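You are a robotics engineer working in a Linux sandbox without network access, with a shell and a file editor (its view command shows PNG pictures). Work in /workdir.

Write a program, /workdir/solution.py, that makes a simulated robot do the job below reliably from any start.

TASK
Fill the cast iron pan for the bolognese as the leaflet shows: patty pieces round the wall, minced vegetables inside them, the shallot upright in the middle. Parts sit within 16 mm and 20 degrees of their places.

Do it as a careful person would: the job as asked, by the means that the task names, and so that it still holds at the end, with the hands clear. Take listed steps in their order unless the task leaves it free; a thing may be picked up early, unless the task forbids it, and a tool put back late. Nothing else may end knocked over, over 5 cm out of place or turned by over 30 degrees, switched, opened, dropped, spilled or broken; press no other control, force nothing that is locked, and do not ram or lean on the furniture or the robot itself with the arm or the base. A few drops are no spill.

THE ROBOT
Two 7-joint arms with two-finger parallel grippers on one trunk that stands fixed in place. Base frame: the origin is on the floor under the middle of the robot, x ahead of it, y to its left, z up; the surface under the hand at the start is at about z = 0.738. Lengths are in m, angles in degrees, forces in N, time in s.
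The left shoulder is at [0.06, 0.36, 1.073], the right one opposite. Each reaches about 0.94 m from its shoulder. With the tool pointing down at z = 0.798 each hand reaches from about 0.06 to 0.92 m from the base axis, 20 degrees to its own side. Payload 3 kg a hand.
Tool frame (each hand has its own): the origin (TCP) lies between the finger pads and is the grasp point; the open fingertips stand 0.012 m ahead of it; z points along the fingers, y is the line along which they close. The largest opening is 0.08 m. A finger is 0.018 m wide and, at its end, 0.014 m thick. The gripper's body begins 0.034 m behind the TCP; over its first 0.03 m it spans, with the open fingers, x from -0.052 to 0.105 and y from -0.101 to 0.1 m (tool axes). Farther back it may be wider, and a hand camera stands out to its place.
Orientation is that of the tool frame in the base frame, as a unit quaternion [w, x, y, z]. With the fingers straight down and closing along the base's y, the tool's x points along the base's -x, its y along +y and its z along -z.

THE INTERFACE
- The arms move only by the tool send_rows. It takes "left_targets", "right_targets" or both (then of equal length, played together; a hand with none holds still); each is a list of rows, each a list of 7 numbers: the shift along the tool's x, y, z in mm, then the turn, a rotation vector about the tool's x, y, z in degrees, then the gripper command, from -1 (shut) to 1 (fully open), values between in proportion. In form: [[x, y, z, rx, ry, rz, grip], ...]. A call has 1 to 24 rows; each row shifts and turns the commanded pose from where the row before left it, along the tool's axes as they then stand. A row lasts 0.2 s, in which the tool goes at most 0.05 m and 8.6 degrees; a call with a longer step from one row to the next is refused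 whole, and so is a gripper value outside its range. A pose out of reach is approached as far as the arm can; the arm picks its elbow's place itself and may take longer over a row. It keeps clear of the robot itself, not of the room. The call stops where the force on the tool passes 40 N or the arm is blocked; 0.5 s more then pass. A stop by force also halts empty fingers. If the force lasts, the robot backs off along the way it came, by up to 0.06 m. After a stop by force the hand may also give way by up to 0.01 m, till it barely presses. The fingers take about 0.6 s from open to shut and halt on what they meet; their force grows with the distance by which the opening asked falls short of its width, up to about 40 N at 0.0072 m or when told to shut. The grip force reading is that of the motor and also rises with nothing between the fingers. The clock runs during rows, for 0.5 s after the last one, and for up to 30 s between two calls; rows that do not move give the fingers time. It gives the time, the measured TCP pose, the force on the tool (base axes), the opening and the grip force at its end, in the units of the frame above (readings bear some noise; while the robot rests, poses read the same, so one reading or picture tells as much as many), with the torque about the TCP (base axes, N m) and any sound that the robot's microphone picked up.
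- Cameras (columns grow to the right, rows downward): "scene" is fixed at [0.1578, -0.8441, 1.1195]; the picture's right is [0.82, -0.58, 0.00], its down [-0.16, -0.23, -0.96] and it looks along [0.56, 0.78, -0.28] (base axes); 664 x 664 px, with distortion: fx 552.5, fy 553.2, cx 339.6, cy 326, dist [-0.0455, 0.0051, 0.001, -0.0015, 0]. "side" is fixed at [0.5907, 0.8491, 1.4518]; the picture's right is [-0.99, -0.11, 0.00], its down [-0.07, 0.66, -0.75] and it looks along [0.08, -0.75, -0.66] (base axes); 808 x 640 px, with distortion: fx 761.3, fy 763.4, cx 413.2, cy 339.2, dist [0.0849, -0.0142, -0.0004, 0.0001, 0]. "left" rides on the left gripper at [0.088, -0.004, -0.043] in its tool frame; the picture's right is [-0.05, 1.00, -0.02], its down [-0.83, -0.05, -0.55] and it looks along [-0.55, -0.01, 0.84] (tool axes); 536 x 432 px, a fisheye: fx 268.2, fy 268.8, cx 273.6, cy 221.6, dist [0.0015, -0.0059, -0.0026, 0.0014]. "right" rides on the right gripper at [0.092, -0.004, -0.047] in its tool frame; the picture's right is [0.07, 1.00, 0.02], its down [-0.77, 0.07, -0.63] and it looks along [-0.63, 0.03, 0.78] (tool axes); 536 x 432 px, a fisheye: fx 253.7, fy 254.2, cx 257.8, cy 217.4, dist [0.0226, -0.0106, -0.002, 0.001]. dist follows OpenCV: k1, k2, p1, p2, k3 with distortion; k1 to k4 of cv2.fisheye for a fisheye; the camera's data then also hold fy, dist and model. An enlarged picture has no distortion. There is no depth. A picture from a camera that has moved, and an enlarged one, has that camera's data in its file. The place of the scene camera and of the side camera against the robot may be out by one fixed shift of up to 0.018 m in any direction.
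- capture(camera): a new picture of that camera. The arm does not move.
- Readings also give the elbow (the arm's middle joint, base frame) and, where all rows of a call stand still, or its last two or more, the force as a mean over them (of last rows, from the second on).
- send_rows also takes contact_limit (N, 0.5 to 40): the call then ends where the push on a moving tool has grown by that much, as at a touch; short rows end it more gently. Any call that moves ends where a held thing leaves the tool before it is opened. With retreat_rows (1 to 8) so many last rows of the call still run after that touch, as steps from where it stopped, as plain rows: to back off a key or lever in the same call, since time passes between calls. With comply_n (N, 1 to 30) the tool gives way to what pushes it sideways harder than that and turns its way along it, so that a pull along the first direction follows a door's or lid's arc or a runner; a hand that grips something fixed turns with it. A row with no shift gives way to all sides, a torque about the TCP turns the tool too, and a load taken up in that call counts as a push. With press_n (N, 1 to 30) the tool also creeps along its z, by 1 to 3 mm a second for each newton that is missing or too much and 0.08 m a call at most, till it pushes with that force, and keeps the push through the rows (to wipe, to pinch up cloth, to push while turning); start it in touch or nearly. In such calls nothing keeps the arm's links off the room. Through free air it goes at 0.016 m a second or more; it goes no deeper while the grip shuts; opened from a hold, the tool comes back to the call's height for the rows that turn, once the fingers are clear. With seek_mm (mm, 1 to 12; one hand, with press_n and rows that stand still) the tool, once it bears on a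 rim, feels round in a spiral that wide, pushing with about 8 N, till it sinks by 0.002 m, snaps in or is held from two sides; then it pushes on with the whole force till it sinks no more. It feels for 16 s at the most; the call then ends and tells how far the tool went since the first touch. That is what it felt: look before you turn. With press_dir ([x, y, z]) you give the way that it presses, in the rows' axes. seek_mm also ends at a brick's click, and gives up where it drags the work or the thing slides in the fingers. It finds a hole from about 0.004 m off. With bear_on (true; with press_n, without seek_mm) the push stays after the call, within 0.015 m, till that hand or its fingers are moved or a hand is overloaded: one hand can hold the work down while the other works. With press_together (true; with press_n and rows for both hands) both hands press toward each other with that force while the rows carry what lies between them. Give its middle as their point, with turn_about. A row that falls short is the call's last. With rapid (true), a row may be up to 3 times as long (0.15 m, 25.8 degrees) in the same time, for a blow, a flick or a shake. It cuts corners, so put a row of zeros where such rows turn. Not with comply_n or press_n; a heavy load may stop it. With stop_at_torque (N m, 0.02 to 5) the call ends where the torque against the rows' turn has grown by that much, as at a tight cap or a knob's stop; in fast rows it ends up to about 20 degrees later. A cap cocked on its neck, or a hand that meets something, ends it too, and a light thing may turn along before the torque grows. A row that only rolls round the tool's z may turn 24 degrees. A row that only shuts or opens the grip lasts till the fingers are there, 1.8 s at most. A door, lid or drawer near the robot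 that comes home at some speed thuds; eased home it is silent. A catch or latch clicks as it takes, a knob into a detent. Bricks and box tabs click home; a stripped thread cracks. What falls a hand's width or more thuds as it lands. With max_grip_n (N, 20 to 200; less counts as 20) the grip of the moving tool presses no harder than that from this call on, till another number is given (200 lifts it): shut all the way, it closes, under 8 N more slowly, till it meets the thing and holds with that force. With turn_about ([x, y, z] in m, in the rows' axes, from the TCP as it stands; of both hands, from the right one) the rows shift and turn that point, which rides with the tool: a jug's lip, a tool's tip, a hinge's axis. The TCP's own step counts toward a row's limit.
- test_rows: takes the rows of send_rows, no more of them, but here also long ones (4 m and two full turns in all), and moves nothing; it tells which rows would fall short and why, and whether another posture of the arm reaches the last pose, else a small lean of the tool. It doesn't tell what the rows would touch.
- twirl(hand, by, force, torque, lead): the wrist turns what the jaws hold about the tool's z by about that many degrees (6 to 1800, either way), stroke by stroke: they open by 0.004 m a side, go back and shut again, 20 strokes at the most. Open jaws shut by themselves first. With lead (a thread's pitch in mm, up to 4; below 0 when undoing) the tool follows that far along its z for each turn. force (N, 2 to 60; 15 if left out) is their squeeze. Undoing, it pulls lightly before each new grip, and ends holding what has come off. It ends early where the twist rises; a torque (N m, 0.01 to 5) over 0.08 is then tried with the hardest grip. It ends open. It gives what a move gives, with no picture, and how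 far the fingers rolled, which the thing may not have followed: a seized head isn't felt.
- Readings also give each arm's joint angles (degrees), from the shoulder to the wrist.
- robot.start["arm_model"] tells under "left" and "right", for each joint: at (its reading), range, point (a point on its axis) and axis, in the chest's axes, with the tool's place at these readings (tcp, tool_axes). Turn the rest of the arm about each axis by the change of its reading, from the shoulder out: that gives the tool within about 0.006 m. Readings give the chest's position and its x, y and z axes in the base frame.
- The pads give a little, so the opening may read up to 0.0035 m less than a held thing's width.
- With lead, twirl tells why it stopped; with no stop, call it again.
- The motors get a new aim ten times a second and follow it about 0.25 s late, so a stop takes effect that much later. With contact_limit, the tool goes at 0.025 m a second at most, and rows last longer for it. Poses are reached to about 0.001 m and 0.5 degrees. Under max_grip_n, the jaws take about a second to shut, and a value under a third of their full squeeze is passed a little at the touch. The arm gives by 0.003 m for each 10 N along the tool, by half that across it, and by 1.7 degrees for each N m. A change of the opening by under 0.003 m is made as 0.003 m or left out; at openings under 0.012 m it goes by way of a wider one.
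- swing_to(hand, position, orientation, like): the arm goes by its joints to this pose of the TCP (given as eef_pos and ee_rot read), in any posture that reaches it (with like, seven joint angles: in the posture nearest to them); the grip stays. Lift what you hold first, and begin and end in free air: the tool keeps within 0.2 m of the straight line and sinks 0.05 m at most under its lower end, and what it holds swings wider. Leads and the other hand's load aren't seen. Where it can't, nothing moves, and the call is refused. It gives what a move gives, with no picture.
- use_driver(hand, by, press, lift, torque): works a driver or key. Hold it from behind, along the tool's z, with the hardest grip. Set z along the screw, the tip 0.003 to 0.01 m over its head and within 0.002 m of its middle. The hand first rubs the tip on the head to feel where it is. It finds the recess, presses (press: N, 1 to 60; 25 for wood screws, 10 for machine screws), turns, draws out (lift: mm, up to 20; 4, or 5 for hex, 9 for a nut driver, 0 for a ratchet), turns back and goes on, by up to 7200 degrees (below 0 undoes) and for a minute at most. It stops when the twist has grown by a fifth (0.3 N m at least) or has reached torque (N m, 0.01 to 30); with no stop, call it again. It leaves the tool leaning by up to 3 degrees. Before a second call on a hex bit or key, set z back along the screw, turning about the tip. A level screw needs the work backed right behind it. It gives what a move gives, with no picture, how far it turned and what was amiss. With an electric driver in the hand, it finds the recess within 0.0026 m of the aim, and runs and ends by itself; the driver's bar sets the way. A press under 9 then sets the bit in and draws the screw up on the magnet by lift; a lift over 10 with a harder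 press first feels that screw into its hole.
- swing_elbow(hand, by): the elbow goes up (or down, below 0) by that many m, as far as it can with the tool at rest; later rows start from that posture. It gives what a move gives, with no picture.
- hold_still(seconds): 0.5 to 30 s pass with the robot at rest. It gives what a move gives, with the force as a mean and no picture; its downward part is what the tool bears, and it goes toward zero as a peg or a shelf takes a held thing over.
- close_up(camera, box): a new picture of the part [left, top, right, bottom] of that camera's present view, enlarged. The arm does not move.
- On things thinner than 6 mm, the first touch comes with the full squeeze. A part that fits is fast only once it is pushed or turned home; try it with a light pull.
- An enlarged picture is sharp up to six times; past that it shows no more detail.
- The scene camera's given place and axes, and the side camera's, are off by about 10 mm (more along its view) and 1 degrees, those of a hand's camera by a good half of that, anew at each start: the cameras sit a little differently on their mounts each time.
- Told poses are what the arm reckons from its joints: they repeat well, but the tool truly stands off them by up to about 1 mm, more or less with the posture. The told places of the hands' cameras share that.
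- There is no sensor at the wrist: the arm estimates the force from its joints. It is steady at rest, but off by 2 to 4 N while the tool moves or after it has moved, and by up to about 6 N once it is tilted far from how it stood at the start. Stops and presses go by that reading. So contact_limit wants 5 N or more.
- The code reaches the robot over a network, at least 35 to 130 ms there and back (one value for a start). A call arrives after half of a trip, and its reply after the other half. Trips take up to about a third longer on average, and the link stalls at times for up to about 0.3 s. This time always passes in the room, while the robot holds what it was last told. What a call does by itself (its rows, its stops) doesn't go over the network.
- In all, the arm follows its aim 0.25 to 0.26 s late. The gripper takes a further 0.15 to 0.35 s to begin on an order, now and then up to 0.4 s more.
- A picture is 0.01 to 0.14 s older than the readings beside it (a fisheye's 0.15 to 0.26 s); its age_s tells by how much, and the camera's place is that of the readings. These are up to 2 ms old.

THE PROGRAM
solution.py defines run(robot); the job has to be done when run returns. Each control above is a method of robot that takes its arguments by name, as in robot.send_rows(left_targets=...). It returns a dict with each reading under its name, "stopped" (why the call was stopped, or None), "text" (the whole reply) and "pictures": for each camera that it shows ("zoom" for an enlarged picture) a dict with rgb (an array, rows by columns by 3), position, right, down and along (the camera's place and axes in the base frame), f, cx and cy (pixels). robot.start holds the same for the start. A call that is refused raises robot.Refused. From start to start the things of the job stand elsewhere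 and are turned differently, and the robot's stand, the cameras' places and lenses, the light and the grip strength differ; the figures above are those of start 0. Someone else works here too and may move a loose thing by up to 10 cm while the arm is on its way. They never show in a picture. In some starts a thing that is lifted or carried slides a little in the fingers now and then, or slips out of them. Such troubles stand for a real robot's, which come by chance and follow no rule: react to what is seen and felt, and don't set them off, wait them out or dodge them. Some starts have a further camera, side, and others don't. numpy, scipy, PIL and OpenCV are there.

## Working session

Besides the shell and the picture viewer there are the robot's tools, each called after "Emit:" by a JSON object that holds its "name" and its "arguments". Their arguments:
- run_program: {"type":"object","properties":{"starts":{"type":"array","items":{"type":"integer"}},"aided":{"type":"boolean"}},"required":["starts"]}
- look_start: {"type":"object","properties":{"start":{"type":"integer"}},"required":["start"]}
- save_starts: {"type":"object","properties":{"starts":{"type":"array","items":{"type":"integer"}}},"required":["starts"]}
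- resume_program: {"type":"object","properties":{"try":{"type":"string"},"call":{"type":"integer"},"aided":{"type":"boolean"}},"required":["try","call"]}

Start 0 reads:
time: 0.0
left_eef_pos: [0.4879, 0.3561, 1.0822]
left_ee_rot: [0.001, 0.0, 1.0, 0.0]
left_force: [0.0, 0.0, 0.0]
left_torque: [0.0, 0.0, 0.0]
left_gripper_width: 0.08
left_finger_force: 0.1
left_joint angles: [1.0, -21.3, -0.5, 139.4, -0.2, 61.8, 0.7]
left_elbow: [0.022, 0.3611, 1.397]
right_eef_pos: [0.6733, -0.1157, 1.0253]
right_ee_rot: [0.0, 0.0, 1.0, 0.0]
right_force: [0.0, 0.0, 0.0]
right_torque: [0.0, 0.0, 0.0]
right_gripper_width: 0.08
right_finger_force: 0.0
right_joint angles: [18.0, 21.7, 4.3, 95.8, -1.8, 62.5, 22.8]
right_elbow: [0.2421, -0.2939, 1.3361]
chest position: [-0.0001, 0.0, 1.073]
chest axes: [[1.0, 0.0, 0.0], [0.0, 1.0, 0.0], [0.0, 0.0, 1.0]]
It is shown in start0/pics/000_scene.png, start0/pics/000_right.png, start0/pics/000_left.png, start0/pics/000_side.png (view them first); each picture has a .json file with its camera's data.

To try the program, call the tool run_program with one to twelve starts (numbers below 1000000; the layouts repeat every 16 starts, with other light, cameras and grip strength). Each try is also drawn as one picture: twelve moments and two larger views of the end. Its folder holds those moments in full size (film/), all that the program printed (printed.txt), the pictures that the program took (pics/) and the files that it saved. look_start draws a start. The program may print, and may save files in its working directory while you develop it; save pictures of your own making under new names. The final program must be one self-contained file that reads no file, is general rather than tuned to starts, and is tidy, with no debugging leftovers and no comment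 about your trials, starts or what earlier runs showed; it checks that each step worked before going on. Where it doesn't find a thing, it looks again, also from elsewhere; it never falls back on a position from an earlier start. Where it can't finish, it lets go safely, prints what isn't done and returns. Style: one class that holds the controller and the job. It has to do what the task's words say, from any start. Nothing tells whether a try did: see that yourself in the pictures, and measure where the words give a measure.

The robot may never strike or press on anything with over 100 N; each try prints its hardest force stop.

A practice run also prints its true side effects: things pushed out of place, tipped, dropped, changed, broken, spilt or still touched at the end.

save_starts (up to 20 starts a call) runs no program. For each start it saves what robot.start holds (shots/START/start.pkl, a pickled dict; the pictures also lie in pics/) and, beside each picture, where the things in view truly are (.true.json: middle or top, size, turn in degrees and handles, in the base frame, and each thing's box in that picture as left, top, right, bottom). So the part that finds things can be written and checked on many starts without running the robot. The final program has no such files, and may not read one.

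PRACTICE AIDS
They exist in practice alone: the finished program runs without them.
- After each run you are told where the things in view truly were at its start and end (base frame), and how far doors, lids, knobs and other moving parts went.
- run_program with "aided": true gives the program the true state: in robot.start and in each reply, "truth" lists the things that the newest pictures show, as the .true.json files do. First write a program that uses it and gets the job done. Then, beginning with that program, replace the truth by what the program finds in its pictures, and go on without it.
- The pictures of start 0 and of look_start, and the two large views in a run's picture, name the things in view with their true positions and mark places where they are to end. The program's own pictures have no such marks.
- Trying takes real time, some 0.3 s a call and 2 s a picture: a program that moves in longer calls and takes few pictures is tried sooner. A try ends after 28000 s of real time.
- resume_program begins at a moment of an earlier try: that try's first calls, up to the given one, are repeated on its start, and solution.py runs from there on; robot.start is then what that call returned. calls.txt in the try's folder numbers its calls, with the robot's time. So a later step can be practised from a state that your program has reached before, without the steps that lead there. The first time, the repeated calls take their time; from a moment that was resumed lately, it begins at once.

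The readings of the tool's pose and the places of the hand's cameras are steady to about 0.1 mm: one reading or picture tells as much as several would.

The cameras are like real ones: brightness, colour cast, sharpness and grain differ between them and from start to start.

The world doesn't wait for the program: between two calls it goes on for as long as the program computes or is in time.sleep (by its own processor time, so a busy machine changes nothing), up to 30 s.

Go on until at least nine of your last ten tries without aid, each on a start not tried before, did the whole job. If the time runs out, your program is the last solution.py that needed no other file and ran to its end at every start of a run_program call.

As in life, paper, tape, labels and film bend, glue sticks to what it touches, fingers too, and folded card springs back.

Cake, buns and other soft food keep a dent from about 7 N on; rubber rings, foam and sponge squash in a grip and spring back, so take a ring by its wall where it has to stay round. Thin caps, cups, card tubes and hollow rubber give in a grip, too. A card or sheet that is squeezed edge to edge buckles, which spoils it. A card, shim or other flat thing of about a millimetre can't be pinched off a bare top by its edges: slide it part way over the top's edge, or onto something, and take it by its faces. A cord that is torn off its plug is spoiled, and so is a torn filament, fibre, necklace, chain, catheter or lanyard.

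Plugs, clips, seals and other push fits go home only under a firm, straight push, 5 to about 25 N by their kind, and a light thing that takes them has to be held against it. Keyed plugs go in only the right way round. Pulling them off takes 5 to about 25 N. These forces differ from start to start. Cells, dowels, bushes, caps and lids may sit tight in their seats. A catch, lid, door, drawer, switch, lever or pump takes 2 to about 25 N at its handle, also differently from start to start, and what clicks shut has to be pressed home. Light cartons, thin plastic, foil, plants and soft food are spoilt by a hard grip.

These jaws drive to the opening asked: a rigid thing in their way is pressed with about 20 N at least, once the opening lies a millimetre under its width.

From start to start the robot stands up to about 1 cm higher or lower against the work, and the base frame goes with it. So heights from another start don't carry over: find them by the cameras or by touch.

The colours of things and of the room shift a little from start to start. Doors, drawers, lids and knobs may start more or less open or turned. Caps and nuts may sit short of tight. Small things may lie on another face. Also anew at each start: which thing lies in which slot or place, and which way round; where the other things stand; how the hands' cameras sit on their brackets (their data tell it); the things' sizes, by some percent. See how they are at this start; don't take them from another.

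```bash
cd /workdir && ls -laR . | head -50 && for f in start0/pics/*.json; do echo $f; cat $f; echo; done; nproc; free -g; python3 -c "import cv2, numpy, scipy; print(cv2.__version__, numpy.__version__, scipy.__version__)"
```

```text
.:
total 16
drwxr-xr-x  4 agent agent 4096 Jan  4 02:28 .
drwxr-xr-x 22 root  root  4096 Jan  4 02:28 ..
drwxr-xr-x  2 agent agent 4096 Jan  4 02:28 pics
drwxr-xr-x  3 agent agent 4096 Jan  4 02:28 start0

./pics:
total 8
drwxr-xr-x 2 agent agent 4096 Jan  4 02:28 .
drwxr-xr-x 4 agent agent 4096 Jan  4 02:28 ..

./start0:
total 12
drwxr-xr-x 3 agent agent 4096 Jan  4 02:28 .
drwxr-xr-x 4 agent agent 4096 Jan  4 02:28 ..
drwxr-xr-x 2 agent agent 4096 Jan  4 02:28 pics

./start0/pics:
total 2052
drwxr-xr-x 2 agent agent   4096 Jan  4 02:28 .
drwxr-xr-x 3 agent agent   4096 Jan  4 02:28 ..
-rw-r--r-- 1 agent agent    274 Jan  1  1970 000_left.json
-rw-r--r-- 1 agent agent 357642 Jan  1  1970 000_left.png
-rw-r--r-- 1 agent agent    274 Jan  1  1970 000_right.json
-rw-r--r-- 1 agent agent 317264 Jan  1  1970 000_right.png
-rw-r--r-- 1 agent agent    277 Jan  1  1970 000_scene.json
-rw-r--r-- 1 agent agent 580499 Jan  1  1970 000_scene.png
-rw-r--r-- 1 agent agent    276 Jan  1  1970 000_side.json
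-rw-r--r-- 1 agent agent 813880 Jan  1  1970 000_side.png
start0/pics/000_left.json
{"position": [0.4006, 0.3526, 1.1254], "right": [0.0482, 0.9986, 0.0235], "down": [0.8331, -0.0531, 0.5506], "along": [0.551, -0.007, -0.8345], "f": 268.2, "cx": 273.6, "cy": 221.6, "fy": 268.8, "dist": [0.0015, -0.0059, -0.0026, 0.0014], "model": "fisheye", "age_s": 0.175}
start0/pics/000_right.json
{"position": [0.581, -0.1226, 1.0731], "right": [-0.0741, 0.9969, -0.0251], "down": [0.7744, 0.0735, 0.6285], "along": [0.6284, 0.0272, -0.7774], "f": 253.7, "cx": 257.8, "cy": 217.4, "fy": 254.2, "dist": [0.0226, -0.0106, -0.002, 0.001], "model": "fisheye", "age_s": 0.229}
start0/pics/000_scene.json
{"position": [0.1578, -0.8441, 1.1195], "right": [0.8151, -0.5794, 0.0], "down": [-0.1637, -0.2303, -0.9593], "along": [0.5558, 0.7818, -0.2826], "f": 552.5, "cx": 339.6, "cy": 326.0, "fy": 553.2, "dist": [-0.0455, 0.0051, 0.001, -0.0015, 0], "model": "radial", "age_s": 0.063}
start0/pics/000_side.json
{"position": [0.5907, 0.8491, 1.4518], "right": [-0.9943, -0.1065, 0.0], "down": [-0.0703, 0.6562, -0.7513], "along": [0.08, -0.7471, -0.6599], "f": 761.3, "cx": 413.2, "cy": 339.2, "fy": 763.4, "dist": [0.0849, -0.0142, -0.0004, 0.0001, 0], "model": "radial", "age_s": 0.093}
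2
               total        used        free      shared  buff/cache   available
Mem:               3           0           3           0           0           3
Swap:              0           0           0
4.12.0 2.3.5 1.16.1
```

View /workdir/start0/pics/000_scene.png

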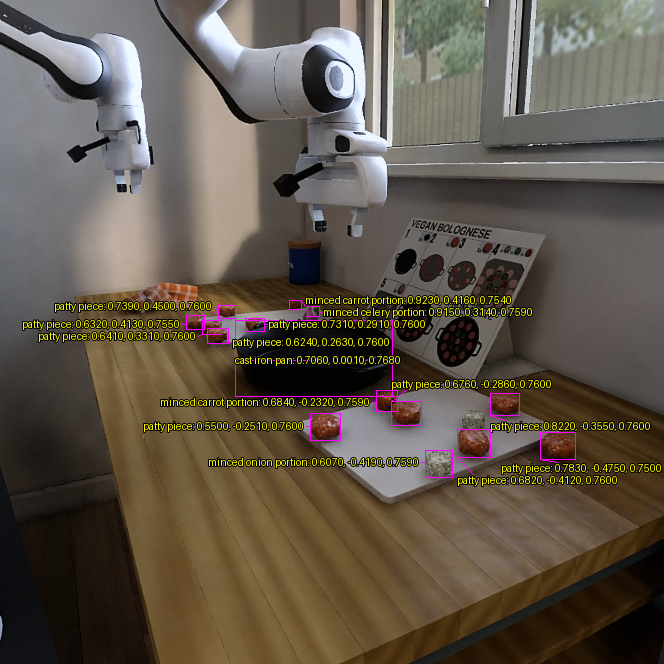

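View /workdir/start0/pics/000_right.png

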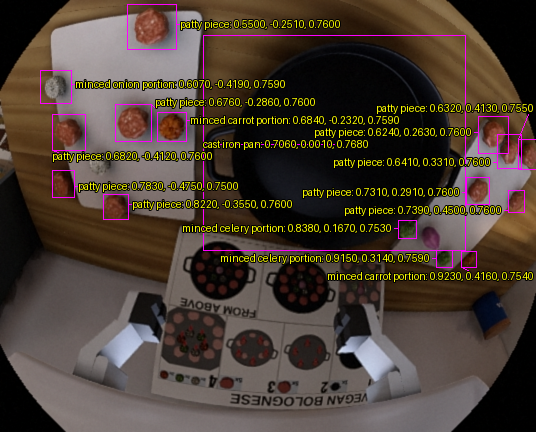

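View /workdir/start0/pics/000_left.png

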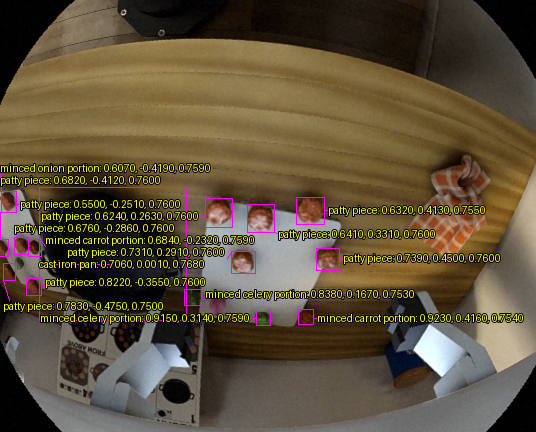

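View /workdir/start0/pics/000_side.png

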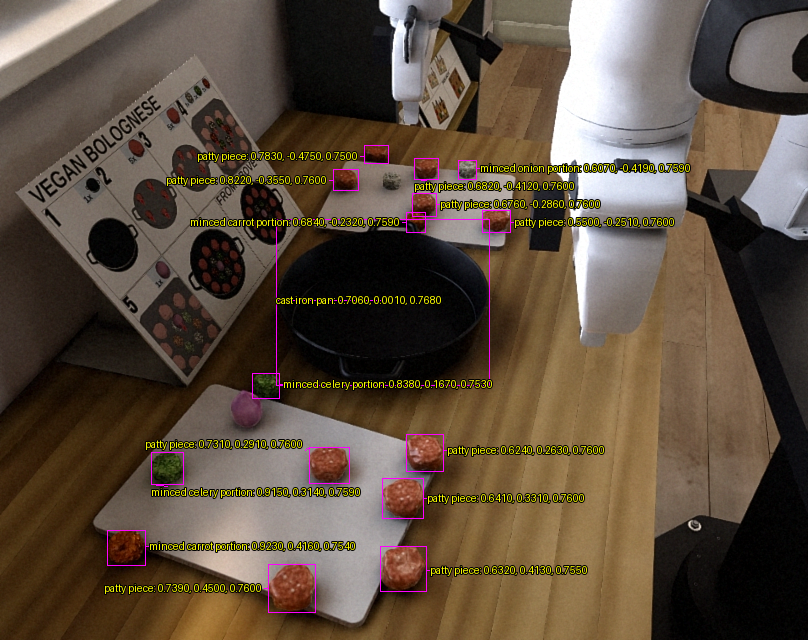

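Emit:
{"name": "save_starts", "arguments": {"starts": [0,1,2,3,4,5,6,7,8,9,10,11,12,13,14,15]}}

```text
shots/0: start.pkl, pics/000_scene.true.json, pics/000_right.true.json, pics/000_left.true.json, pics/000_side.true.json
shots/1: start.pkl, pics/000_scene.true.json, pics/000_right.true.json, pics/000_left.true.json, pics/000_side.true.json
shots/2: start.pkl, pics/000_scene.true.json, pics/000_right.true.json, pics/000_left.true.json, pics/000_side.true.json
shots/3: start.pkl, pics/000_scene.true.json, pics/000_right.true.json, pics/000_left.true.json, pics/000_side.true.json
shots/4: start.pkl, pics/000_scene.true.json, pics/000_right.true.json, pics/000_left.true.json, pics/000_side.true.json
shots/5: start.pkl, pics/000_scene.true.json, pics/000_right.true.json, pics/000_left.true.json, pics/000_side.true.json
shots/6: start.pkl, pics/000_scene.true.json, pics/000_right.true.json, pics/000_left.true.json, pics/000_side.true.json
shots/7: start.pkl, pics/000_scene.true.json, pics/000_right.true.json, pics/000_left.true.json, pics/000_side.true.json
shots/8: start.pkl, pics/000_scene.true.json, pics/000_right.true.json, pics/000_left.true.json, pics/000_side.true.json
shots/9: start.pkl, pics/000_scene.true.json, pics/000_right.true.json, pics/000_left.true.json, pics/000_side.true.json
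shots/10: start.pkl, pics/000_scene.true.json, pics/000_right.true.json, pics/000_left.true.json, pics/000_side.true.json
shots/11: start.pkl, pics/000_scene.true.json, pics/000_right.true.json, pics/000_left.true.json, pics/000_side.true.json
shots/12: start.pkl, pics/000_scene.true.json, pics/000_right.true.json, pics/000_left.true.json, pics/000_side.true.json
shots/13: start.pkl, pics/000_scene.true.json, pics/000_right.true.json, pics/000_left.true.json, pics/000_side.true.json
shots/14: start.pkl, pics/000_scene.true.json, pics/000_right.true.json, pics/000_left.true.json, pics/000_side.true.json
shots/15: start.pkl, pics/000_scene.true.json, pics/000_right.true.json, pics/000_left.true.json, pics/000_side.true.json
```

```bash
cd /workdir && ls -R shots/0 && cat shots/0/pics/000_side.true.json && python3 -c "
import pickle
d=pickle.load(open('shots/0/start.pkl','rb'))
for k,v in d.items():
    if k=='pictures':
        for c,p in v.items():
            print(c,{a:(b.shape if a=='rgb' else b) for a,b in p.items()})
    else: print(k,repr(v))
"
```

```text
shots/0:
pics
start.pkl

shots/0/pics:
000_left.json
000_left.png
000_left.true.json
000_right.json
000_right.png
000_right.true.json
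000_scene.json
000_scene.png
000_scene.true.json
000_side.json
000_side.png
000_side.true.json
{"time_s": 0.0, "things": [{"name": "cast iron pan", "centre": [0.706, 0.001, 0.768], "size": [0.372, 0.298, 0.062], "yaw": -88.0, "tilt": 0, "foot_top_z": [0.737, 0.799], "box": [276, 219, 489, 385]}, {"name": "patty piece", "centre": [0.676, -0.286, 0.76], "size": [0.043, 0.043, 0.024], "yaw": 136.0, "tilt": 0, "foot_top_z": [0.748, 0.772], "box": [412, 193, 436, 216]}, {"name": "patty piece", "centre": [0.632, 0.413, 0.755], "size": [0.043, 0.043, 0.024], "yaw": -105.0, "tilt": 21, "foot_top_z": [0.736, 0.774], "box": [380, 546, 426, 591]}, {"name": "patty piece", "centre": [0.55, -0.251, 0.76], "size": [0.043, 0.043, 0.024], "yaw": -131.0, "tilt": 0, "foot_top_z": [0.748, 0.772], "box": [482, 210, 510, 232]}, {"name": "patty piece", "centre": [0.641, 0.331, 0.76], "size": [0.043, 0.043, 0.024], "yaw": 45.0, "tilt": 0, "foot_top_z": [0.748, 0.772], "box": [382, 478, 423, 518]}, {"name": "patty piece", "centre": [0.822, -0.355, 0.76], "size": [0.043, 0.043, 0.024], "yaw": 151.0, "tilt": 0, "foot_top_z": [0.748, 0.772], "box": [333, 169, 358, 190]}, {"name": "patty piece", "centre": [0.624, 0.263, 0.76], "size": [0.043, 0.043, 0.024], "yaw": -9.0, "tilt": 0, "foot_top_z": [0.748, 0.772], "box": [406, 434, 443, 471]}, {"name": "patty piece", "centre": [0.783, -0.475, 0.75], "size": [0.043, 0.043, 0.024], "yaw": -161.0, "tilt": 0, "foot_top_z": [0.737, 0.762], "box": [364, 145, 388, 163]}, {"name": "patty piece", "centre": [0.739, 0.45, 0.76], "size": [0.043, 0.043, 0.024], "yaw": 69.0, "tilt": 0, "foot_top_z": [0.748, 0.772], "box": [268, 564, 315, 612]}, {"name": "patty piece", "centre": [0.682, -0.412, 0.76], "size": [0.043, 0.043, 0.024], "yaw": -92.0, "tilt": 0, "foot_top_z":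 [0.748, 0.772], "box": [414, 158, 438, 179]}, {"name": "patty piece", "centre": [0.731, 0.291, 0.76], "size": [0.043, 0.043, 0.024], "yaw": -134.0, "tilt": 0, "foot_top_z": [0.748, 0.772], "box": [309, 447, 349, 483]}, {"name": "minced carrot portion", "centre": [0.684, -0.232, 0.759], "size": [0.032, 0.032, 0.022], "yaw": -32.0, "tilt": 0, "foot_top_z": [0.748, 0.77], "box": [406, 212, 425, 232]}, {"name": "minced celery portion", "centre": [0.915, 0.314, 0.759], "size": [0.032, 0.032, 0.022], "yaw": -111.0, "tilt": 0, "foot_top_z": [0.748, 0.77], "box": [151, 452, 183, 484]}, {"name": "minced onion portion", "centre": [0.607, -0.419, 0.759], "size": [0.032, 0.032, 0.022], "yaw": -65.0, "tilt": 0, "foot_top_z": [0.748, 0.77], "box": [458, 160, 476, 179]}, {"name": "minced carrot portion", "centre": [0.923, 0.416, 0.754], "size": [0.032, 0.032, 0.022], "yaw": 1.0, "tilt": 29, "foot_top_z": [0.735, 0.774], "box": [107, 530, 145, 565]}, {"name": "minced celery portion", "centre": [0.838, 0.167, 0.753], "size": [0.032, 0.032, 0.022], "yaw": 89.0, "tilt": 23, "foot_top_z": [0.735, 0.771], "box": [252, 373, 279, 398]}]}stopped None
text 'time: 0.0\nleft_eef_pos: [0.4879, 0.3561, 1.0822]\nleft_ee_rot: [0.001, 0.0, 1.0, 0.0]\nleft_force: [0.0, 0.0, 0.0]\nleft_torque: [0.0, 0.0, 0.0]\nleft_gripper_width: 0.08\nleft_finger_force: 0.1\nleft_joint angles: [1.0, -21.3, -0.5, 139.4, -0.2, 61.8, 0.7]\nleft_elbow: [0.022, 0.3611, 1.397]\nright_eef_pos: [0.6733, -0.1157, 1.0253]\nright_ee_rot: [0.0, 0.0, 1.0, 0.0]\nright_force: [0.0, 0.0, 0.0]\nright_torque: [0.0, 0.0, 0.0]\nright_gripper_width: 0.08\nright_finger_force: 0.0\nright_joint angles: [18.0, 21.7, 4.3, 95.8, -1.8, 62.5, 22.8]\nright_elbow: [0.2421, -0.2939, 1.3361]\nchest position: [-0.0001, 0.0, 1.073]\nchest axes: [[1.0, 0.0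, 0.0], [0.0, 1.0, 0.0], [0.0, 0.0, 1.0]]'
time 0.0
left_eef_pos [0.4879, 0.3561, 1.0822]
left_ee_rot [0.001, 0.0, 1.0, 0.0]
left_force [0.0, 0.0, 0.0]
left_torque [0.0, 0.0, 0.0]
left_gripper_width 0.08
left_finger_force 0.1
left_joint angles [1.0, -21.3, -0.5, 139.4, -0.2, 61.8, 0.7]
left_elbow [0.022, 0.3611, 1.397]
right_eef_pos [0.6733, -0.1157, 1.0253]
right_ee_rot [0.0, 0.0, 1.0, 0.0]
right_force [0.0, 0.0, 0.0]
right_torque [0.0, 0.0, 0.0]
right_gripper_width 0.08
right_finger_force 0.0
right_joint angles [18.0, 21.7, 4.3, 95.8, -1.8, 62.5, 22.8]
right_elbow [0.2421, -0.2939, 1.3361]
chest position [-0.0001, 0.0, 1.073]
chest axes [[1.0, 0.0, 0.0], [0.0, 1.0, 0.0], [0.0, 0.0, 1.0]]
scene {'position': array([ 0.1578, -0.8441,  1.1195]), 'right': array([ 0.8151, -0.5794,  0.    ]), 'down': array([-0.1637, -0.2303, -0.9593]), 'along': array([ 0.5558,  0.7818, -0.2826]), 'f': 552.5, 'cx': 339.6, 'cy': 326.0, 'fy': 553.2, 'dist': array([-0.0455,  0.0051,  0.001 , -0.0015,  0.    ]), 'model': 'radial', 'age_s': 0.063, 'rgb': (664, 664, 3)}
right {'position': array([ 0.581 , -0.1226,  1.0731]), 'right': array([-0.0741,  0.9969, -0.0251]), 'down': array([0.7744, 0.0735, 0.6285]), 'along': array([ 0.6284,  0.0272, -0.7774]), 'f': 253.7, 'cx': 257.8, 'cy': 217.4, 'fy': 254.2, 'dist': array([ 0.0226, -0.0106, -0.002 ,  0.001 ]), 'model': 'fisheye', 'age_s': 0.229, 'rgb': (432, 536, 3)}
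left {'position': array([0.4006, 0.3526, 1.1254]), 'right': array([0.0482, 0.9986, 0.0235]), 'down': array([ 0.8331, -0.0531,  0.5506]), 'along': array([ 0.551 , -0.007 , -0.8345]), 'f': 268.2, 'cx': 273.6, 'cy': 221.6, 'fy': 268.8, 'dist': array([ 0.0015, -0.0059, -0.0026,  0.0014]), 'model': 'fisheye', 'age_s': 0.175, 'rgb': (432, 536, 3)}
side {'position': array([0.5907, 0.8491, 1.4518]), 'right': array([-0.9943, -0.1065,  0.    ]), 'down': array([-0.0703,  0.6562, -0.7513]), 'along': array([ 0.08  , -0.7471, -0.6599]), 'f': 761.3, 'cx': 413.2, 'cy': 339.2, 'fy': 763.4, 'dist': array([ 0.0849, -0.0142, -0.0004,  0.0001,  0.    ]), 'model': 'radial', 'age_s': 0.093, 'rgb': (640, 808, 3)}
arm_model {'left': {'at': [1.02, -21.31, -0.47, 139.44, -0.21, 61.8, 0.68], 'range': [[-164.0, 164.0], [-99.0, 99.0], [-164.0, 164.0], [6.0, 174.0], [-164.0, 164.0], [-33.0, 179.0], [-209.0, 119.0]], 'point': [[0.06, 0.36, 0.0], [0.06, 0.36, 0.0], [-0.0548, 0.362, 0.2944], [0.022, 0.3613, 0.3244], [0.3996, 0.3571, 0.2161], [0.3996, 0.3571, 0.2161], [0.4877, 0.3561, 0.1092]], 'axis': [[0.0, 0.0, -1.0], [0.0179, 0.9998, 0.0], [0.3633, -0.0065, -0.9316], [0.0103, 0.9999, -0.003], [-0.8818, 0.0105, 0.4715], [0.012, 0.9999, 0.0003], [-0.0012, -0.0003, 1.0]], 'slides': [False, False, False, False, False, False, False], 'tcp': [0.4878, 0.3561, 0.0092], 'tool_axes': [[-1.0, 0.0001, -0.0012], [0.0001, 1.0, 0.0003], [0.0012, 0.0003, -1.0]]}, 'right': {'at': [17.99, 21.71, 4.31, 95.81, -1.79, 62.54, 22.79], 'range': [[-164.0, 164.0], [-99.0, 99.0], [-164.0, 164.0], [6.0, 174.0], [-164.0, 164.0], [-33.0, 179.0], [-209.0, 119.0]], 'point': [[0.06, -0.36, 0.0], [0.06, -0.36, 0.0], [0.1712, -0.3239, 0.2936], [0.2419, -0.2944, 0.2632], [0.5921, -0.1499, 0.1593], [0.5921, -0.1499, 0.1593], [0.6732, -0.1158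, 0.0524]], 'axis': [[0.0, 0.0, 1.0], [-0.3089, 0.9511, 0.0], [0.3518, 0.1142, 0.9291], [-0.3743, 0.9269, 0.0278], [0.818, 0.3442, -0.4609], [-0.3878, 0.9218, 0.0001], [0.0002, 0.0002, -1.0]], 'slides': [False, False, False, False, False, False, False], 'tcp': [0.6732, -0.1157, -0.0476], 'tool_axes': [[-1.0, -0.0005, -0.0002], [-0.0005, 1.0, 0.0002], [0.0002, 0.0002, -1.0]]}}
```

View /workdir/shots/0/pics/000_side.png

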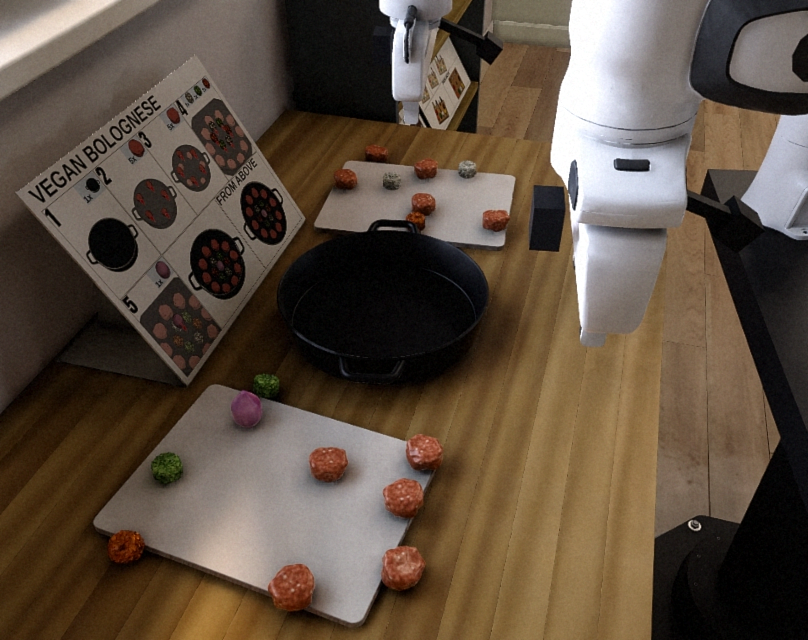

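```bash
cd /workdir && mkdir -p tmp && cat > tmp/mont.py <<'E'
import cv2, numpy as np, sys
def mont(files, cols, w, out):
    ims=[]
    for f in files:
        im=cv2.imread(f) if isinstance(f,str) else f
        h=int(im.shape[0]*w/im.shape[1]); ims.append(cv2.resize(im,(w,h),interpolation=cv2.INTER_AREA if w<im.shape[1] else cv2.INTER_CUBIC))
    H=max(i.shape[0] for i in ims)
    rows=(len(ims)+cols-1)//cols
    M=np.zeros((rows*H,cols*w,3),np.uint8)
    for k,i in enumerate(ims):
        M[(k//cols)*H:(k//cols)*H+i.shape[0],(k%cols)*w:(k%cols+1)*w]=i
    cv2.imwrite(out,M)
if __name__=='__main__':
    mont(sys.argv[4:],int(sys.argv[2]),int(sys.argv[3]),sys.argv[1])
E
python3 tmp/mont.py tmp/a.png 3 640 shots/{1,2,3,4,5,6,7,8,9}/pics/000_side.png
python3 tmp/mont.py tmp/b.png 3 640 shots/{1,2,3,4,5,6,7,8,9}/pics/000_scene.png
python3 - <<'E'
import json,pickle
for s in range(16):
    d=pickle.load(open(f'shots/{s}/start.pkl','rb'))
    T={}
    for c in d['pictures']:
        for t in json.load(open(f'shots/{s}/pics/000_{c}.true.json'))['things']:
            T[(t['name'],tuple(t['centre']))]=t
    print(s,d['left_eef_pos'],d['right_eef_pos'],[ (c,p['rgb'].shape[:2],p['model'],p['f']) for c,p in d['pictures'].items()])
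    from collections import Counter
    print('   ',Counter(k[0] for k in T))
    seen=set()
    for k,t in T.items():
        if k[0] not in seen:
            seen.add(k[0]); print('   ',t['name'],t['centre'],t['size'],t['yaw'],t['tilt'],t['foot_top_z'])
E
```

```text
0 [0.4879, 0.3561, 1.0822] [0.6733, -0.1157, 1.0253] [('scene', (664, 664), 'radial', 552.5), ('right', (432, 536), 'fisheye', 253.7), ('left', (432, 536), 'fisheye', 268.2), ('side', (640, 808), 'radial', 761.3)]
    Counter({'patty piece': 10, 'minced carrot portion': 2, 'minced celery portion': 2, 'cast iron pan': 1, 'minced onion portion': 1})
    cast iron pan [0.706, 0.001, 0.768] [0.372, 0.298, 0.062] -88.0 0 [0.737, 0.799]
    patty piece [0.676, -0.286, 0.76] [0.043, 0.043, 0.024] 136.0 0 [0.748, 0.772]
    minced carrot portion [0.684, -0.232, 0.759] [0.032, 0.032, 0.022] -32.0 0 [0.748, 0.77]
    minced celery portion [0.915, 0.314, 0.759] [0.032, 0.032, 0.022] -111.0 0 [0.748, 0.77]
    minced onion portion [0.607, -0.419, 0.759] [0.032, 0.032, 0.022] -65.0 0 [0.748, 0.77]
1 [0.53, 0.2888, 1.0573] [0.5477, -0.1745, 1.0186] [('scene', (664, 664), 'radial', 737.4), ('right', (432, 536), 'fisheye', 258.0), ('left', (432, 536), 'fisheye', 252.0), ('side', (640, 808), 'radial', 687.1)]
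    Counter({'patty piece': 10, 'minced carrot portion': 2, 'minced celery portion': 2, 'cast iron pan': 1, 'minced onion portion': 1})
    cast iron pan [0.658, -0.194, 0.777] [0.376, 0.301, 0.062] -94.0 0 [0.745, 0.808]
    patty piece [0.525, -0.611, 0.768] [0.043, 0.043, 0.025] 64.0 0 [0.756, 0.78]
    minced carrot portion [0.821, -0.487, 0.767] [0.032, 0.032, 0.023] -32.0 0 [0.756, 0.778]
    minced celery portion [0.727, 0.067, 0.767] [0.032, 0.032, 0.023] 15.0 0 [0.756, 0.778]
    minced onion portion [0.808, -0.546, 0.767] [0.032, 0.032, 0.023] -22.0 0 [0.756, 0.778]
2 [0.5353, 0.272, 1.0801] [0.5008, -0.2264, 1.028] [('scene', (664, 664), 'radial', 607.7), ('right', (432, 536), 'fisheye', 270.8), ('left', (432, 536), 'fisheye', 252.5), ('side', (640, 808), 'radial', 560.5)]
    Counter({'patty piece': 10, 'minced carrot portion': 2, 'minced celery portion': 2, 'cast iron pan': 1, 'minced onion portion': 1})
    cast iron pan [0.642, -0.071, 0.762] [0.366, 0.293, 0.061] -97.0 0 [0.731, 0.792]
    patty piece [0.563, -0.398, 0.753] [0.042, 0.042, 0.024] 102.0 0 [0.741, 0.765]
    minced carrot portion [0.719, -0.405, 0.752] [0.031, 0.031, 0.022] -18.0 0 [0.741, 0.763]
    minced celery portion [0.565, -0.492, 0.752] [0.031, 0.031, 0.022] 58.0 0 [0.741, 0.763]
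    minced onion portion [0.761, 0.342, 0.752] [0.031, 0.031, 0.022] 65.0 0 [0.741, 0.763]
3 [0.5268, 0.2357, 0.9909] [0.4846, -0.242, 0.997] [('scene', (664, 664), 'radial', 662.1), ('right', (432, 536), 'fisheye', 260.7), ('left', (432, 536), 'fisheye', 264.8), ('side', (640, 808), 'radial', 637.3)]
    Counter({'patty piece': 10, 'minced carrot portion': 2, 'minced celery portion': 2, 'cast iron pan': 1, 'minced onion portion': 1})
    cast iron pan [0.739, -0.146, 0.761] [0.351, 0.281, 0.058] -72.0 0 [0.732, 0.79]
    patty piece [0.632, -0.492, 0.754] [0.04, 0.04, 0.023] 66.0 0 [0.742, 0.765]
    minced carrot portion [0.786, 0.214, 0.753] [0.03, 0.03, 0.021] 33.0 0 [0.742, 0.763]
    minced celery portion [0.844, -0.461, 0.753] [0.03, 0.03, 0.021] 28.0 0 [0.742, 0.763]
    minced onion portion [0.738, -0.35, 0.748] [0.03, 0.03, 0.021] -93.0 26 [0.73, 0.765]
4 [0.4476, 0.2943, 1.0696] [0.5321, -0.0302, 1.0819] [('scene', (664, 664), 'radial', 826.7), ('right', (432, 536), 'fisheye', 244.1), ('left', (432, 536), 'fisheye', 266.0), ('side', (640, 808), 'radial', 599.1)]
    Counter({'patty piece': 10, 'minced carrot portion': 2, 'minced celery portion': 2, 'cast iron pan': 1, 'minced onion portion': 1})
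    cast iron pan [0.684, 0.041, 0.773] [0.34, 0.272, 0.056] -81.0 0 [0.745, 0.801]
    patty piece [0.561, -0.186, 0.767] [0.039, 0.039, 0.022] 86.0 0 [0.755, 0.778]
    minced carrot portion [0.76, -0.375, 0.766] [0.029, 0.029, 0.02] -129.0 0 [0.755, 0.776]
    minced celery portion [0.788, -0.243, 0.766] [0.029, 0.029, 0.02] 105.0 0 [0.755, 0.776]
    minced onion portion [0.8, 0.286, 0.766] [0.029, 0.029, 0.02] 96.0 0 [0.755, 0.776]
5 [0.5408, 0.1865, 1.0439] [0.489, -0.2474, 1.0523] [('scene', (664, 664), 'radial', 789.0), ('right', (432, 536), 'fisheye', 260.2), ('left', (432, 536), 'fisheye', 244.0), ('side', (640, 808), 'radial', 621.9)]
    Counter({'patty piece': 10, 'minced carrot portion': 2, 'minced celery portion': 2, 'cast iron pan': 1, 'minced onion portion': 1})
    cast iron pan [0.669, -0.013, 0.766] [0.343, 0.275, 0.057] -83.0 0 [0.737, 0.794]
    patty piece [0.847, -0.302, 0.759] [0.039, 0.039, 0.023] -84.0 0 [0.748, 0.77]
    minced carrot portion [0.743, 0.426, 0.758] [0.029, 0.029, 0.021] 3.0 0 [0.748, 0.768]
    minced celery portion [0.703, -0.332, 0.758] [0.029, 0.029, 0.021] 83.0 0 [0.748, 0.768]
    minced onion portion [0.727, -0.225, 0.758] [0.029, 0.029, 0.021] -59.0 0 [0.748, 0.768]
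6 [0.5446, 0.2267, 1.0698] [0.516, -0.2486, 0.9961] [('scene', (664, 664), 'radial', 600.1), ('right', (432, 536), 'fisheye', 267.2), ('left', (432, 536), 'fisheye', 246.6), ('side', (640, 808), 'radial', 585.8)]
    Counter({'patty piece': 10, 'minced carrot portion': 2, 'minced celery portion': 2, 'cast iron pan': 1, 'minced onion portion': 1})
    cast iron pan [0.687, -0.111, 0.772] [0.375, 0.3, 0.062] -77.0 0 [0.741, 0.803]
    patty piece [0.599, -0.327, 0.763] [0.043, 0.043, 0.025] 64.0 0 [0.751, 0.775]
    minced carrot portion [0.813, -0.469, 0.762] [0.032, 0.032, 0.022] -166.0 0 [0.751, 0.773]
    minced celery portion [0.672, -0.543, 0.762] [0.032, 0.032, 0.022] -46.0 0 [0.751, 0.773]
    minced onion portion [0.628, -0.545, 0.762] [0.032, 0.032, 0.022] 56.0 0 [0.751, 0.773]
7 [0.5746, 0.2589, 1.0167] [0.6197, -0.1865, 1.0923] [('scene', (664, 664), 'radial', 672.5), ('right', (432, 536), 'fisheye', 265.8), ('left', (432, 536), 'fisheye', 242.8), ('side', (640, 808), 'radial', 623.8)]
    Counter({'patty piece': 10, 'minced carrot portion': 2, 'minced celery portion': 2, 'cast iron pan': 1, 'minced onion portion': 1})
    cast iron pan [0.632, -0.037, 0.772] [0.329, 0.263, 0.054] -92.0 0 [0.745, 0.8]
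    patty piece [0.442, -0.429, 0.765] [0.038, 0.038, 0.022] 124.0 0 [0.755, 0.776]
    minced carrot portion [0.789, -0.328, 0.764] [0.028, 0.028, 0.02] 99.0 0 [0.755, 0.774]
    minced celery portion [0.577, -0.363, 0.764] [0.028, 0.028, 0.02] 177.0 0 [0.755, 0.774]
    minced onion portion [0.569, -0.448, 0.764] [0.028, 0.028, 0.02] 5.0 0 [0.755, 0.774]
8 [0.6189, 0.2914, 1.0149] [0.5677, -0.2031, 1.0191] [('scene', (664, 664), 'radial', 629.7), ('right', (432, 536), 'fisheye', 264.6), ('left', (432, 536), 'fisheye', 233.6), ('side', (640, 808), 'radial', 647.5)]
    Counter({'patty piece': 10, 'minced carrot portion': 2, 'minced celery portion': 2, 'cast iron pan': 1, 'minced onion portion': 1})
    cast iron pan [0.683, -0.066, 0.769] [0.359, 0.287, 0.06] -84.0 0 [0.739, 0.799]
    patty piece [0.543, -0.299, 0.761] [0.041, 0.041, 0.024] 41.0 0 [0.749, 0.773]
    minced carrot portion [0.515, -0.332, 0.76] [0.031, 0.031, 0.022] -32.0 0 [0.749, 0.771]
    minced celery portion [0.614, -0.362, 0.76] [0.031, 0.031, 0.022] -178.0 0 [0.749, 0.771]
    minced onion portion [0.826, -0.397, 0.75] [0.031, 0.031, 0.022] 14.0 0 [0.739, 0.761]
9 [0.524, 0.2277, 1.0876] [0.5985, -0.2085, 1.059] [('scene', (664, 664), 'radial', 826.7), ('right', (432, 536), 'fisheye', 244.2), ('left', (432, 536), 'fisheye', 265.6), ('side', (640, 808), 'radial', 566.4)]
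    Counter({'patty piece': 10, 'minced carrot portion': 2, 'minced celery portion': 2, 'cast iron pan': 1, 'minced onion portion': 1})
    cast iron pan [0.724, -0.046, 0.771] [0.355, 0.284, 0.059] -81.0 0 [0.742, 0.801]
    patty piece [0.67, -0.263, 0.764] [0.041, 0.041, 0.023] -126.0 0 [0.752, 0.776]
    minced carrot portion [0.759, -0.483, 0.763] [0.03, 0.03, 0.021] 93.0 0 [0.752, 0.774]
    minced celery portion [0.919, -0.257, 0.763] [0.03, 0.03, 0.021] -79.0 0 [0.752, 0.774]
    minced onion portion [0.854, -0.455, 0.763] [0.03, 0.03, 0.021] 8.0 0 [0.752, 0.774]
10 [0.5309, 0.122, 1.0512] [0.5974, -0.2919, 1.0087] [('scene', (664, 664), 'radial', 654.6), ('right', (432, 536), 'fisheye', 256.9), ('left', (432, 536), 'fisheye', 258.7), ('side', (640, 808), 'radial', 565.6)]
    Counter({'patty piece': 10, 'minced carrot portion': 2, 'minced celery portion': 2, 'cast iron pan': 1, 'minced onion portion': 1})
    cast iron pan [0.684, -0.076, 0.772] [0.348, 0.278, 0.058] -89.0 0 [0.743, 0.801]
    patty piece [0.685, -0.378, 0.764] [0.04, 0.04, 0.023] 12.0 0 [0.753, 0.776]
    minced carrot portion [0.854, 0.145, 0.763] [0.03, 0.03, 0.021] -35.0 0 [0.753, 0.774]
    minced celery portion [0.737, -0.456, 0.763] [0.03, 0.03, 0.021] -61.0 0 [0.753, 0.774]
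    minced onion portion [0.756, 0.246, 0.763] [0.03, 0.03, 0.021] -10.0 0 [0.753, 0.774]
11 [0.5598, 0.2524, 0.9886] [0.5784, -0.2182, 0.9933] [('scene', (664, 664), 'radial', 731.4), ('right', (432, 536), 'fisheye', 266.3), ('left', (432, 536), 'fisheye', 263.0), ('side', (640, 808), 'radial', 593.7)]
    Counter({'patty piece': 10, 'minced carrot portion': 2, 'minced celery portion': 2, 'cast iron pan': 1, 'minced onion portion': 1})
    cast iron pan [0.704, -0.046, 0.763] [0.357, 0.286, 0.059] -71.0 0 [0.734, 0.793]
    patty piece [0.766, -0.484, 0.755] [0.041, 0.041, 0.023] 138.0 0 [0.744, 0.767]
    minced carrot portion [0.871, -0.348, 0.754] [0.031, 0.031, 0.021] -58.0 0 [0.744, 0.765]
    minced celery portion [0.854, -0.277, 0.754] [0.031, 0.031, 0.021] 164.0 0 [0.744, 0.765]
    minced onion portion [0.758, 0.385, 0.754] [0.031, 0.031, 0.021] -108.0 0 [0.744, 0.765]
12 [0.4963, 0.1997, 1.0379] [0.475, -0.2111, 1.0995] [('scene', (664, 664), 'radial', 851.7), ('right', (432, 536), 'fisheye', 261.0), ('left', (432, 536), 'fisheye', 254.4), ('side', (640, 808), 'radial', 745.8)]
    Counter({'patty piece': 10, 'minced carrot portion': 2, 'minced celery portion': 2, 'cast iron pan': 1, 'minced onion portion': 1})
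    cast iron pan [0.691, -0.165, 0.777] [0.37, 0.296, 0.061] -86.0 0 [0.746, 0.807]
    patty piece [0.553, -0.395, 0.763] [0.042, 0.042, 0.024] 98.0 19 [0.744, 0.782]
    minced carrot portion [0.843, 0.172, 0.766] [0.032, 0.032, 0.022] 178.0 0 [0.755, 0.778]
    minced celery portion [0.782, 0.064, 0.766] [0.032, 0.032, 0.022] 167.0 0 [0.755, 0.778]
    minced onion portion [0.768, -0.539, 0.766] [0.032, 0.032, 0.022] 0.0 0 [0.755, 0.778]
13 [0.6411, 0.2535, 1.0649] [0.5823, -0.1718, 1.0301] [('scene', (664, 664), 'radial', 652.9), ('right', (432, 536), 'fisheye', 247.9), ('left', (432, 536), 'fisheye', 259.0), ('side', (640, 808), 'radial', 598.0)]
    Counter({'patty piece': 10, 'minced carrot portion': 2, 'minced celery portion': 2, 'cast iron pan': 1, 'minced onion portion': 1})
    cast iron pan [0.662, -0.061, 0.76] [0.334, 0.268, 0.055] -85.0 0 [0.732, 0.787]
    patty piece [0.652, -0.302, 0.753] [0.038, 0.038, 0.022] -151.0 0 [0.742, 0.763]
    minced carrot portion [0.576, -0.339, 0.752] [0.029, 0.029, 0.02] 100.0 0 [0.742, 0.762]
    minced celery portion [0.78, -0.427, 0.752] [0.029, 0.029, 0.02] -153.0 0 [0.742, 0.762]
    minced onion portion [0.842, -0.402, 0.752] [0.029, 0.029, 0.02] 93.0 0 [0.742, 0.762]
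14 [0.5605, 0.2705, 1.0681] [0.6384, -0.2806, 1.0408] [('scene', (664, 664), 'radial', 682.9), ('right', (432, 536), 'fisheye', 269.3), ('left', (432, 536), 'fisheye', 260.5), ('side', (640, 808), 'radial', 627.7)]
    Counter({'patty piece': 10, 'minced carrot portion': 2, 'minced celery portion': 2, 'cast iron pan': 1, 'minced onion portion': 1})
    cast iron pan [0.723, -0.09, 0.776] [0.348, 0.278, 0.058] -96.0 0 [0.747, 0.805]
    patty piece [0.906, -0.355, 0.768] [0.04, 0.04, 0.023] -31.0 0 [0.757, 0.779]
    minced carrot portion [0.745, 0.259, 0.767] [0.03, 0.03, 0.021] -51.0 0 [0.757, 0.777]
    minced celery portion [0.816, 0.286, 0.767] [0.03, 0.03, 0.021] -45.0 0 [0.757, 0.777]
    minced onion portion [0.663, -0.542, 0.767] [0.03, 0.03, 0.021] 24.0 0 [0.757, 0.777]
15 [0.5686, 0.1975, 1.0254] [0.4996, -0.2119, 1.0283] [('scene', (664, 664), 'radial', 685.1), ('right', (432, 536), 'fisheye', 256.5), ('left', (432, 536), 'fisheye', 241.5), ('side', (640, 808), 'radial', 636.0)]
    Counter({'patty piece': 10, 'minced carrot portion': 2, 'minced celery portion': 2, 'cast iron pan': 1, 'minced onion portion': 1})
    cast iron pan [0.697, 0.0, 0.758] [0.339, 0.271, 0.056] -92.0 0 [0.73, 0.786]
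    patty piece [0.8, -0.322, 0.751] [0.039, 0.039, 0.022] 132.0 0 [0.74, 0.763]
    minced carrot portion [0.786, 0.347, 0.751] [0.029, 0.029, 0.02] -170.0 0 [0.74, 0.761]
    minced celery portion [0.732, -0.301, 0.751] [0.029, 0.029, 0.02] -10.0 0 [0.74, 0.761]
    minced onion portion [0.88, -0.268, 0.751] [0.029, 0.029, 0.02] 42.0 0 [0.74, 0.761]
```

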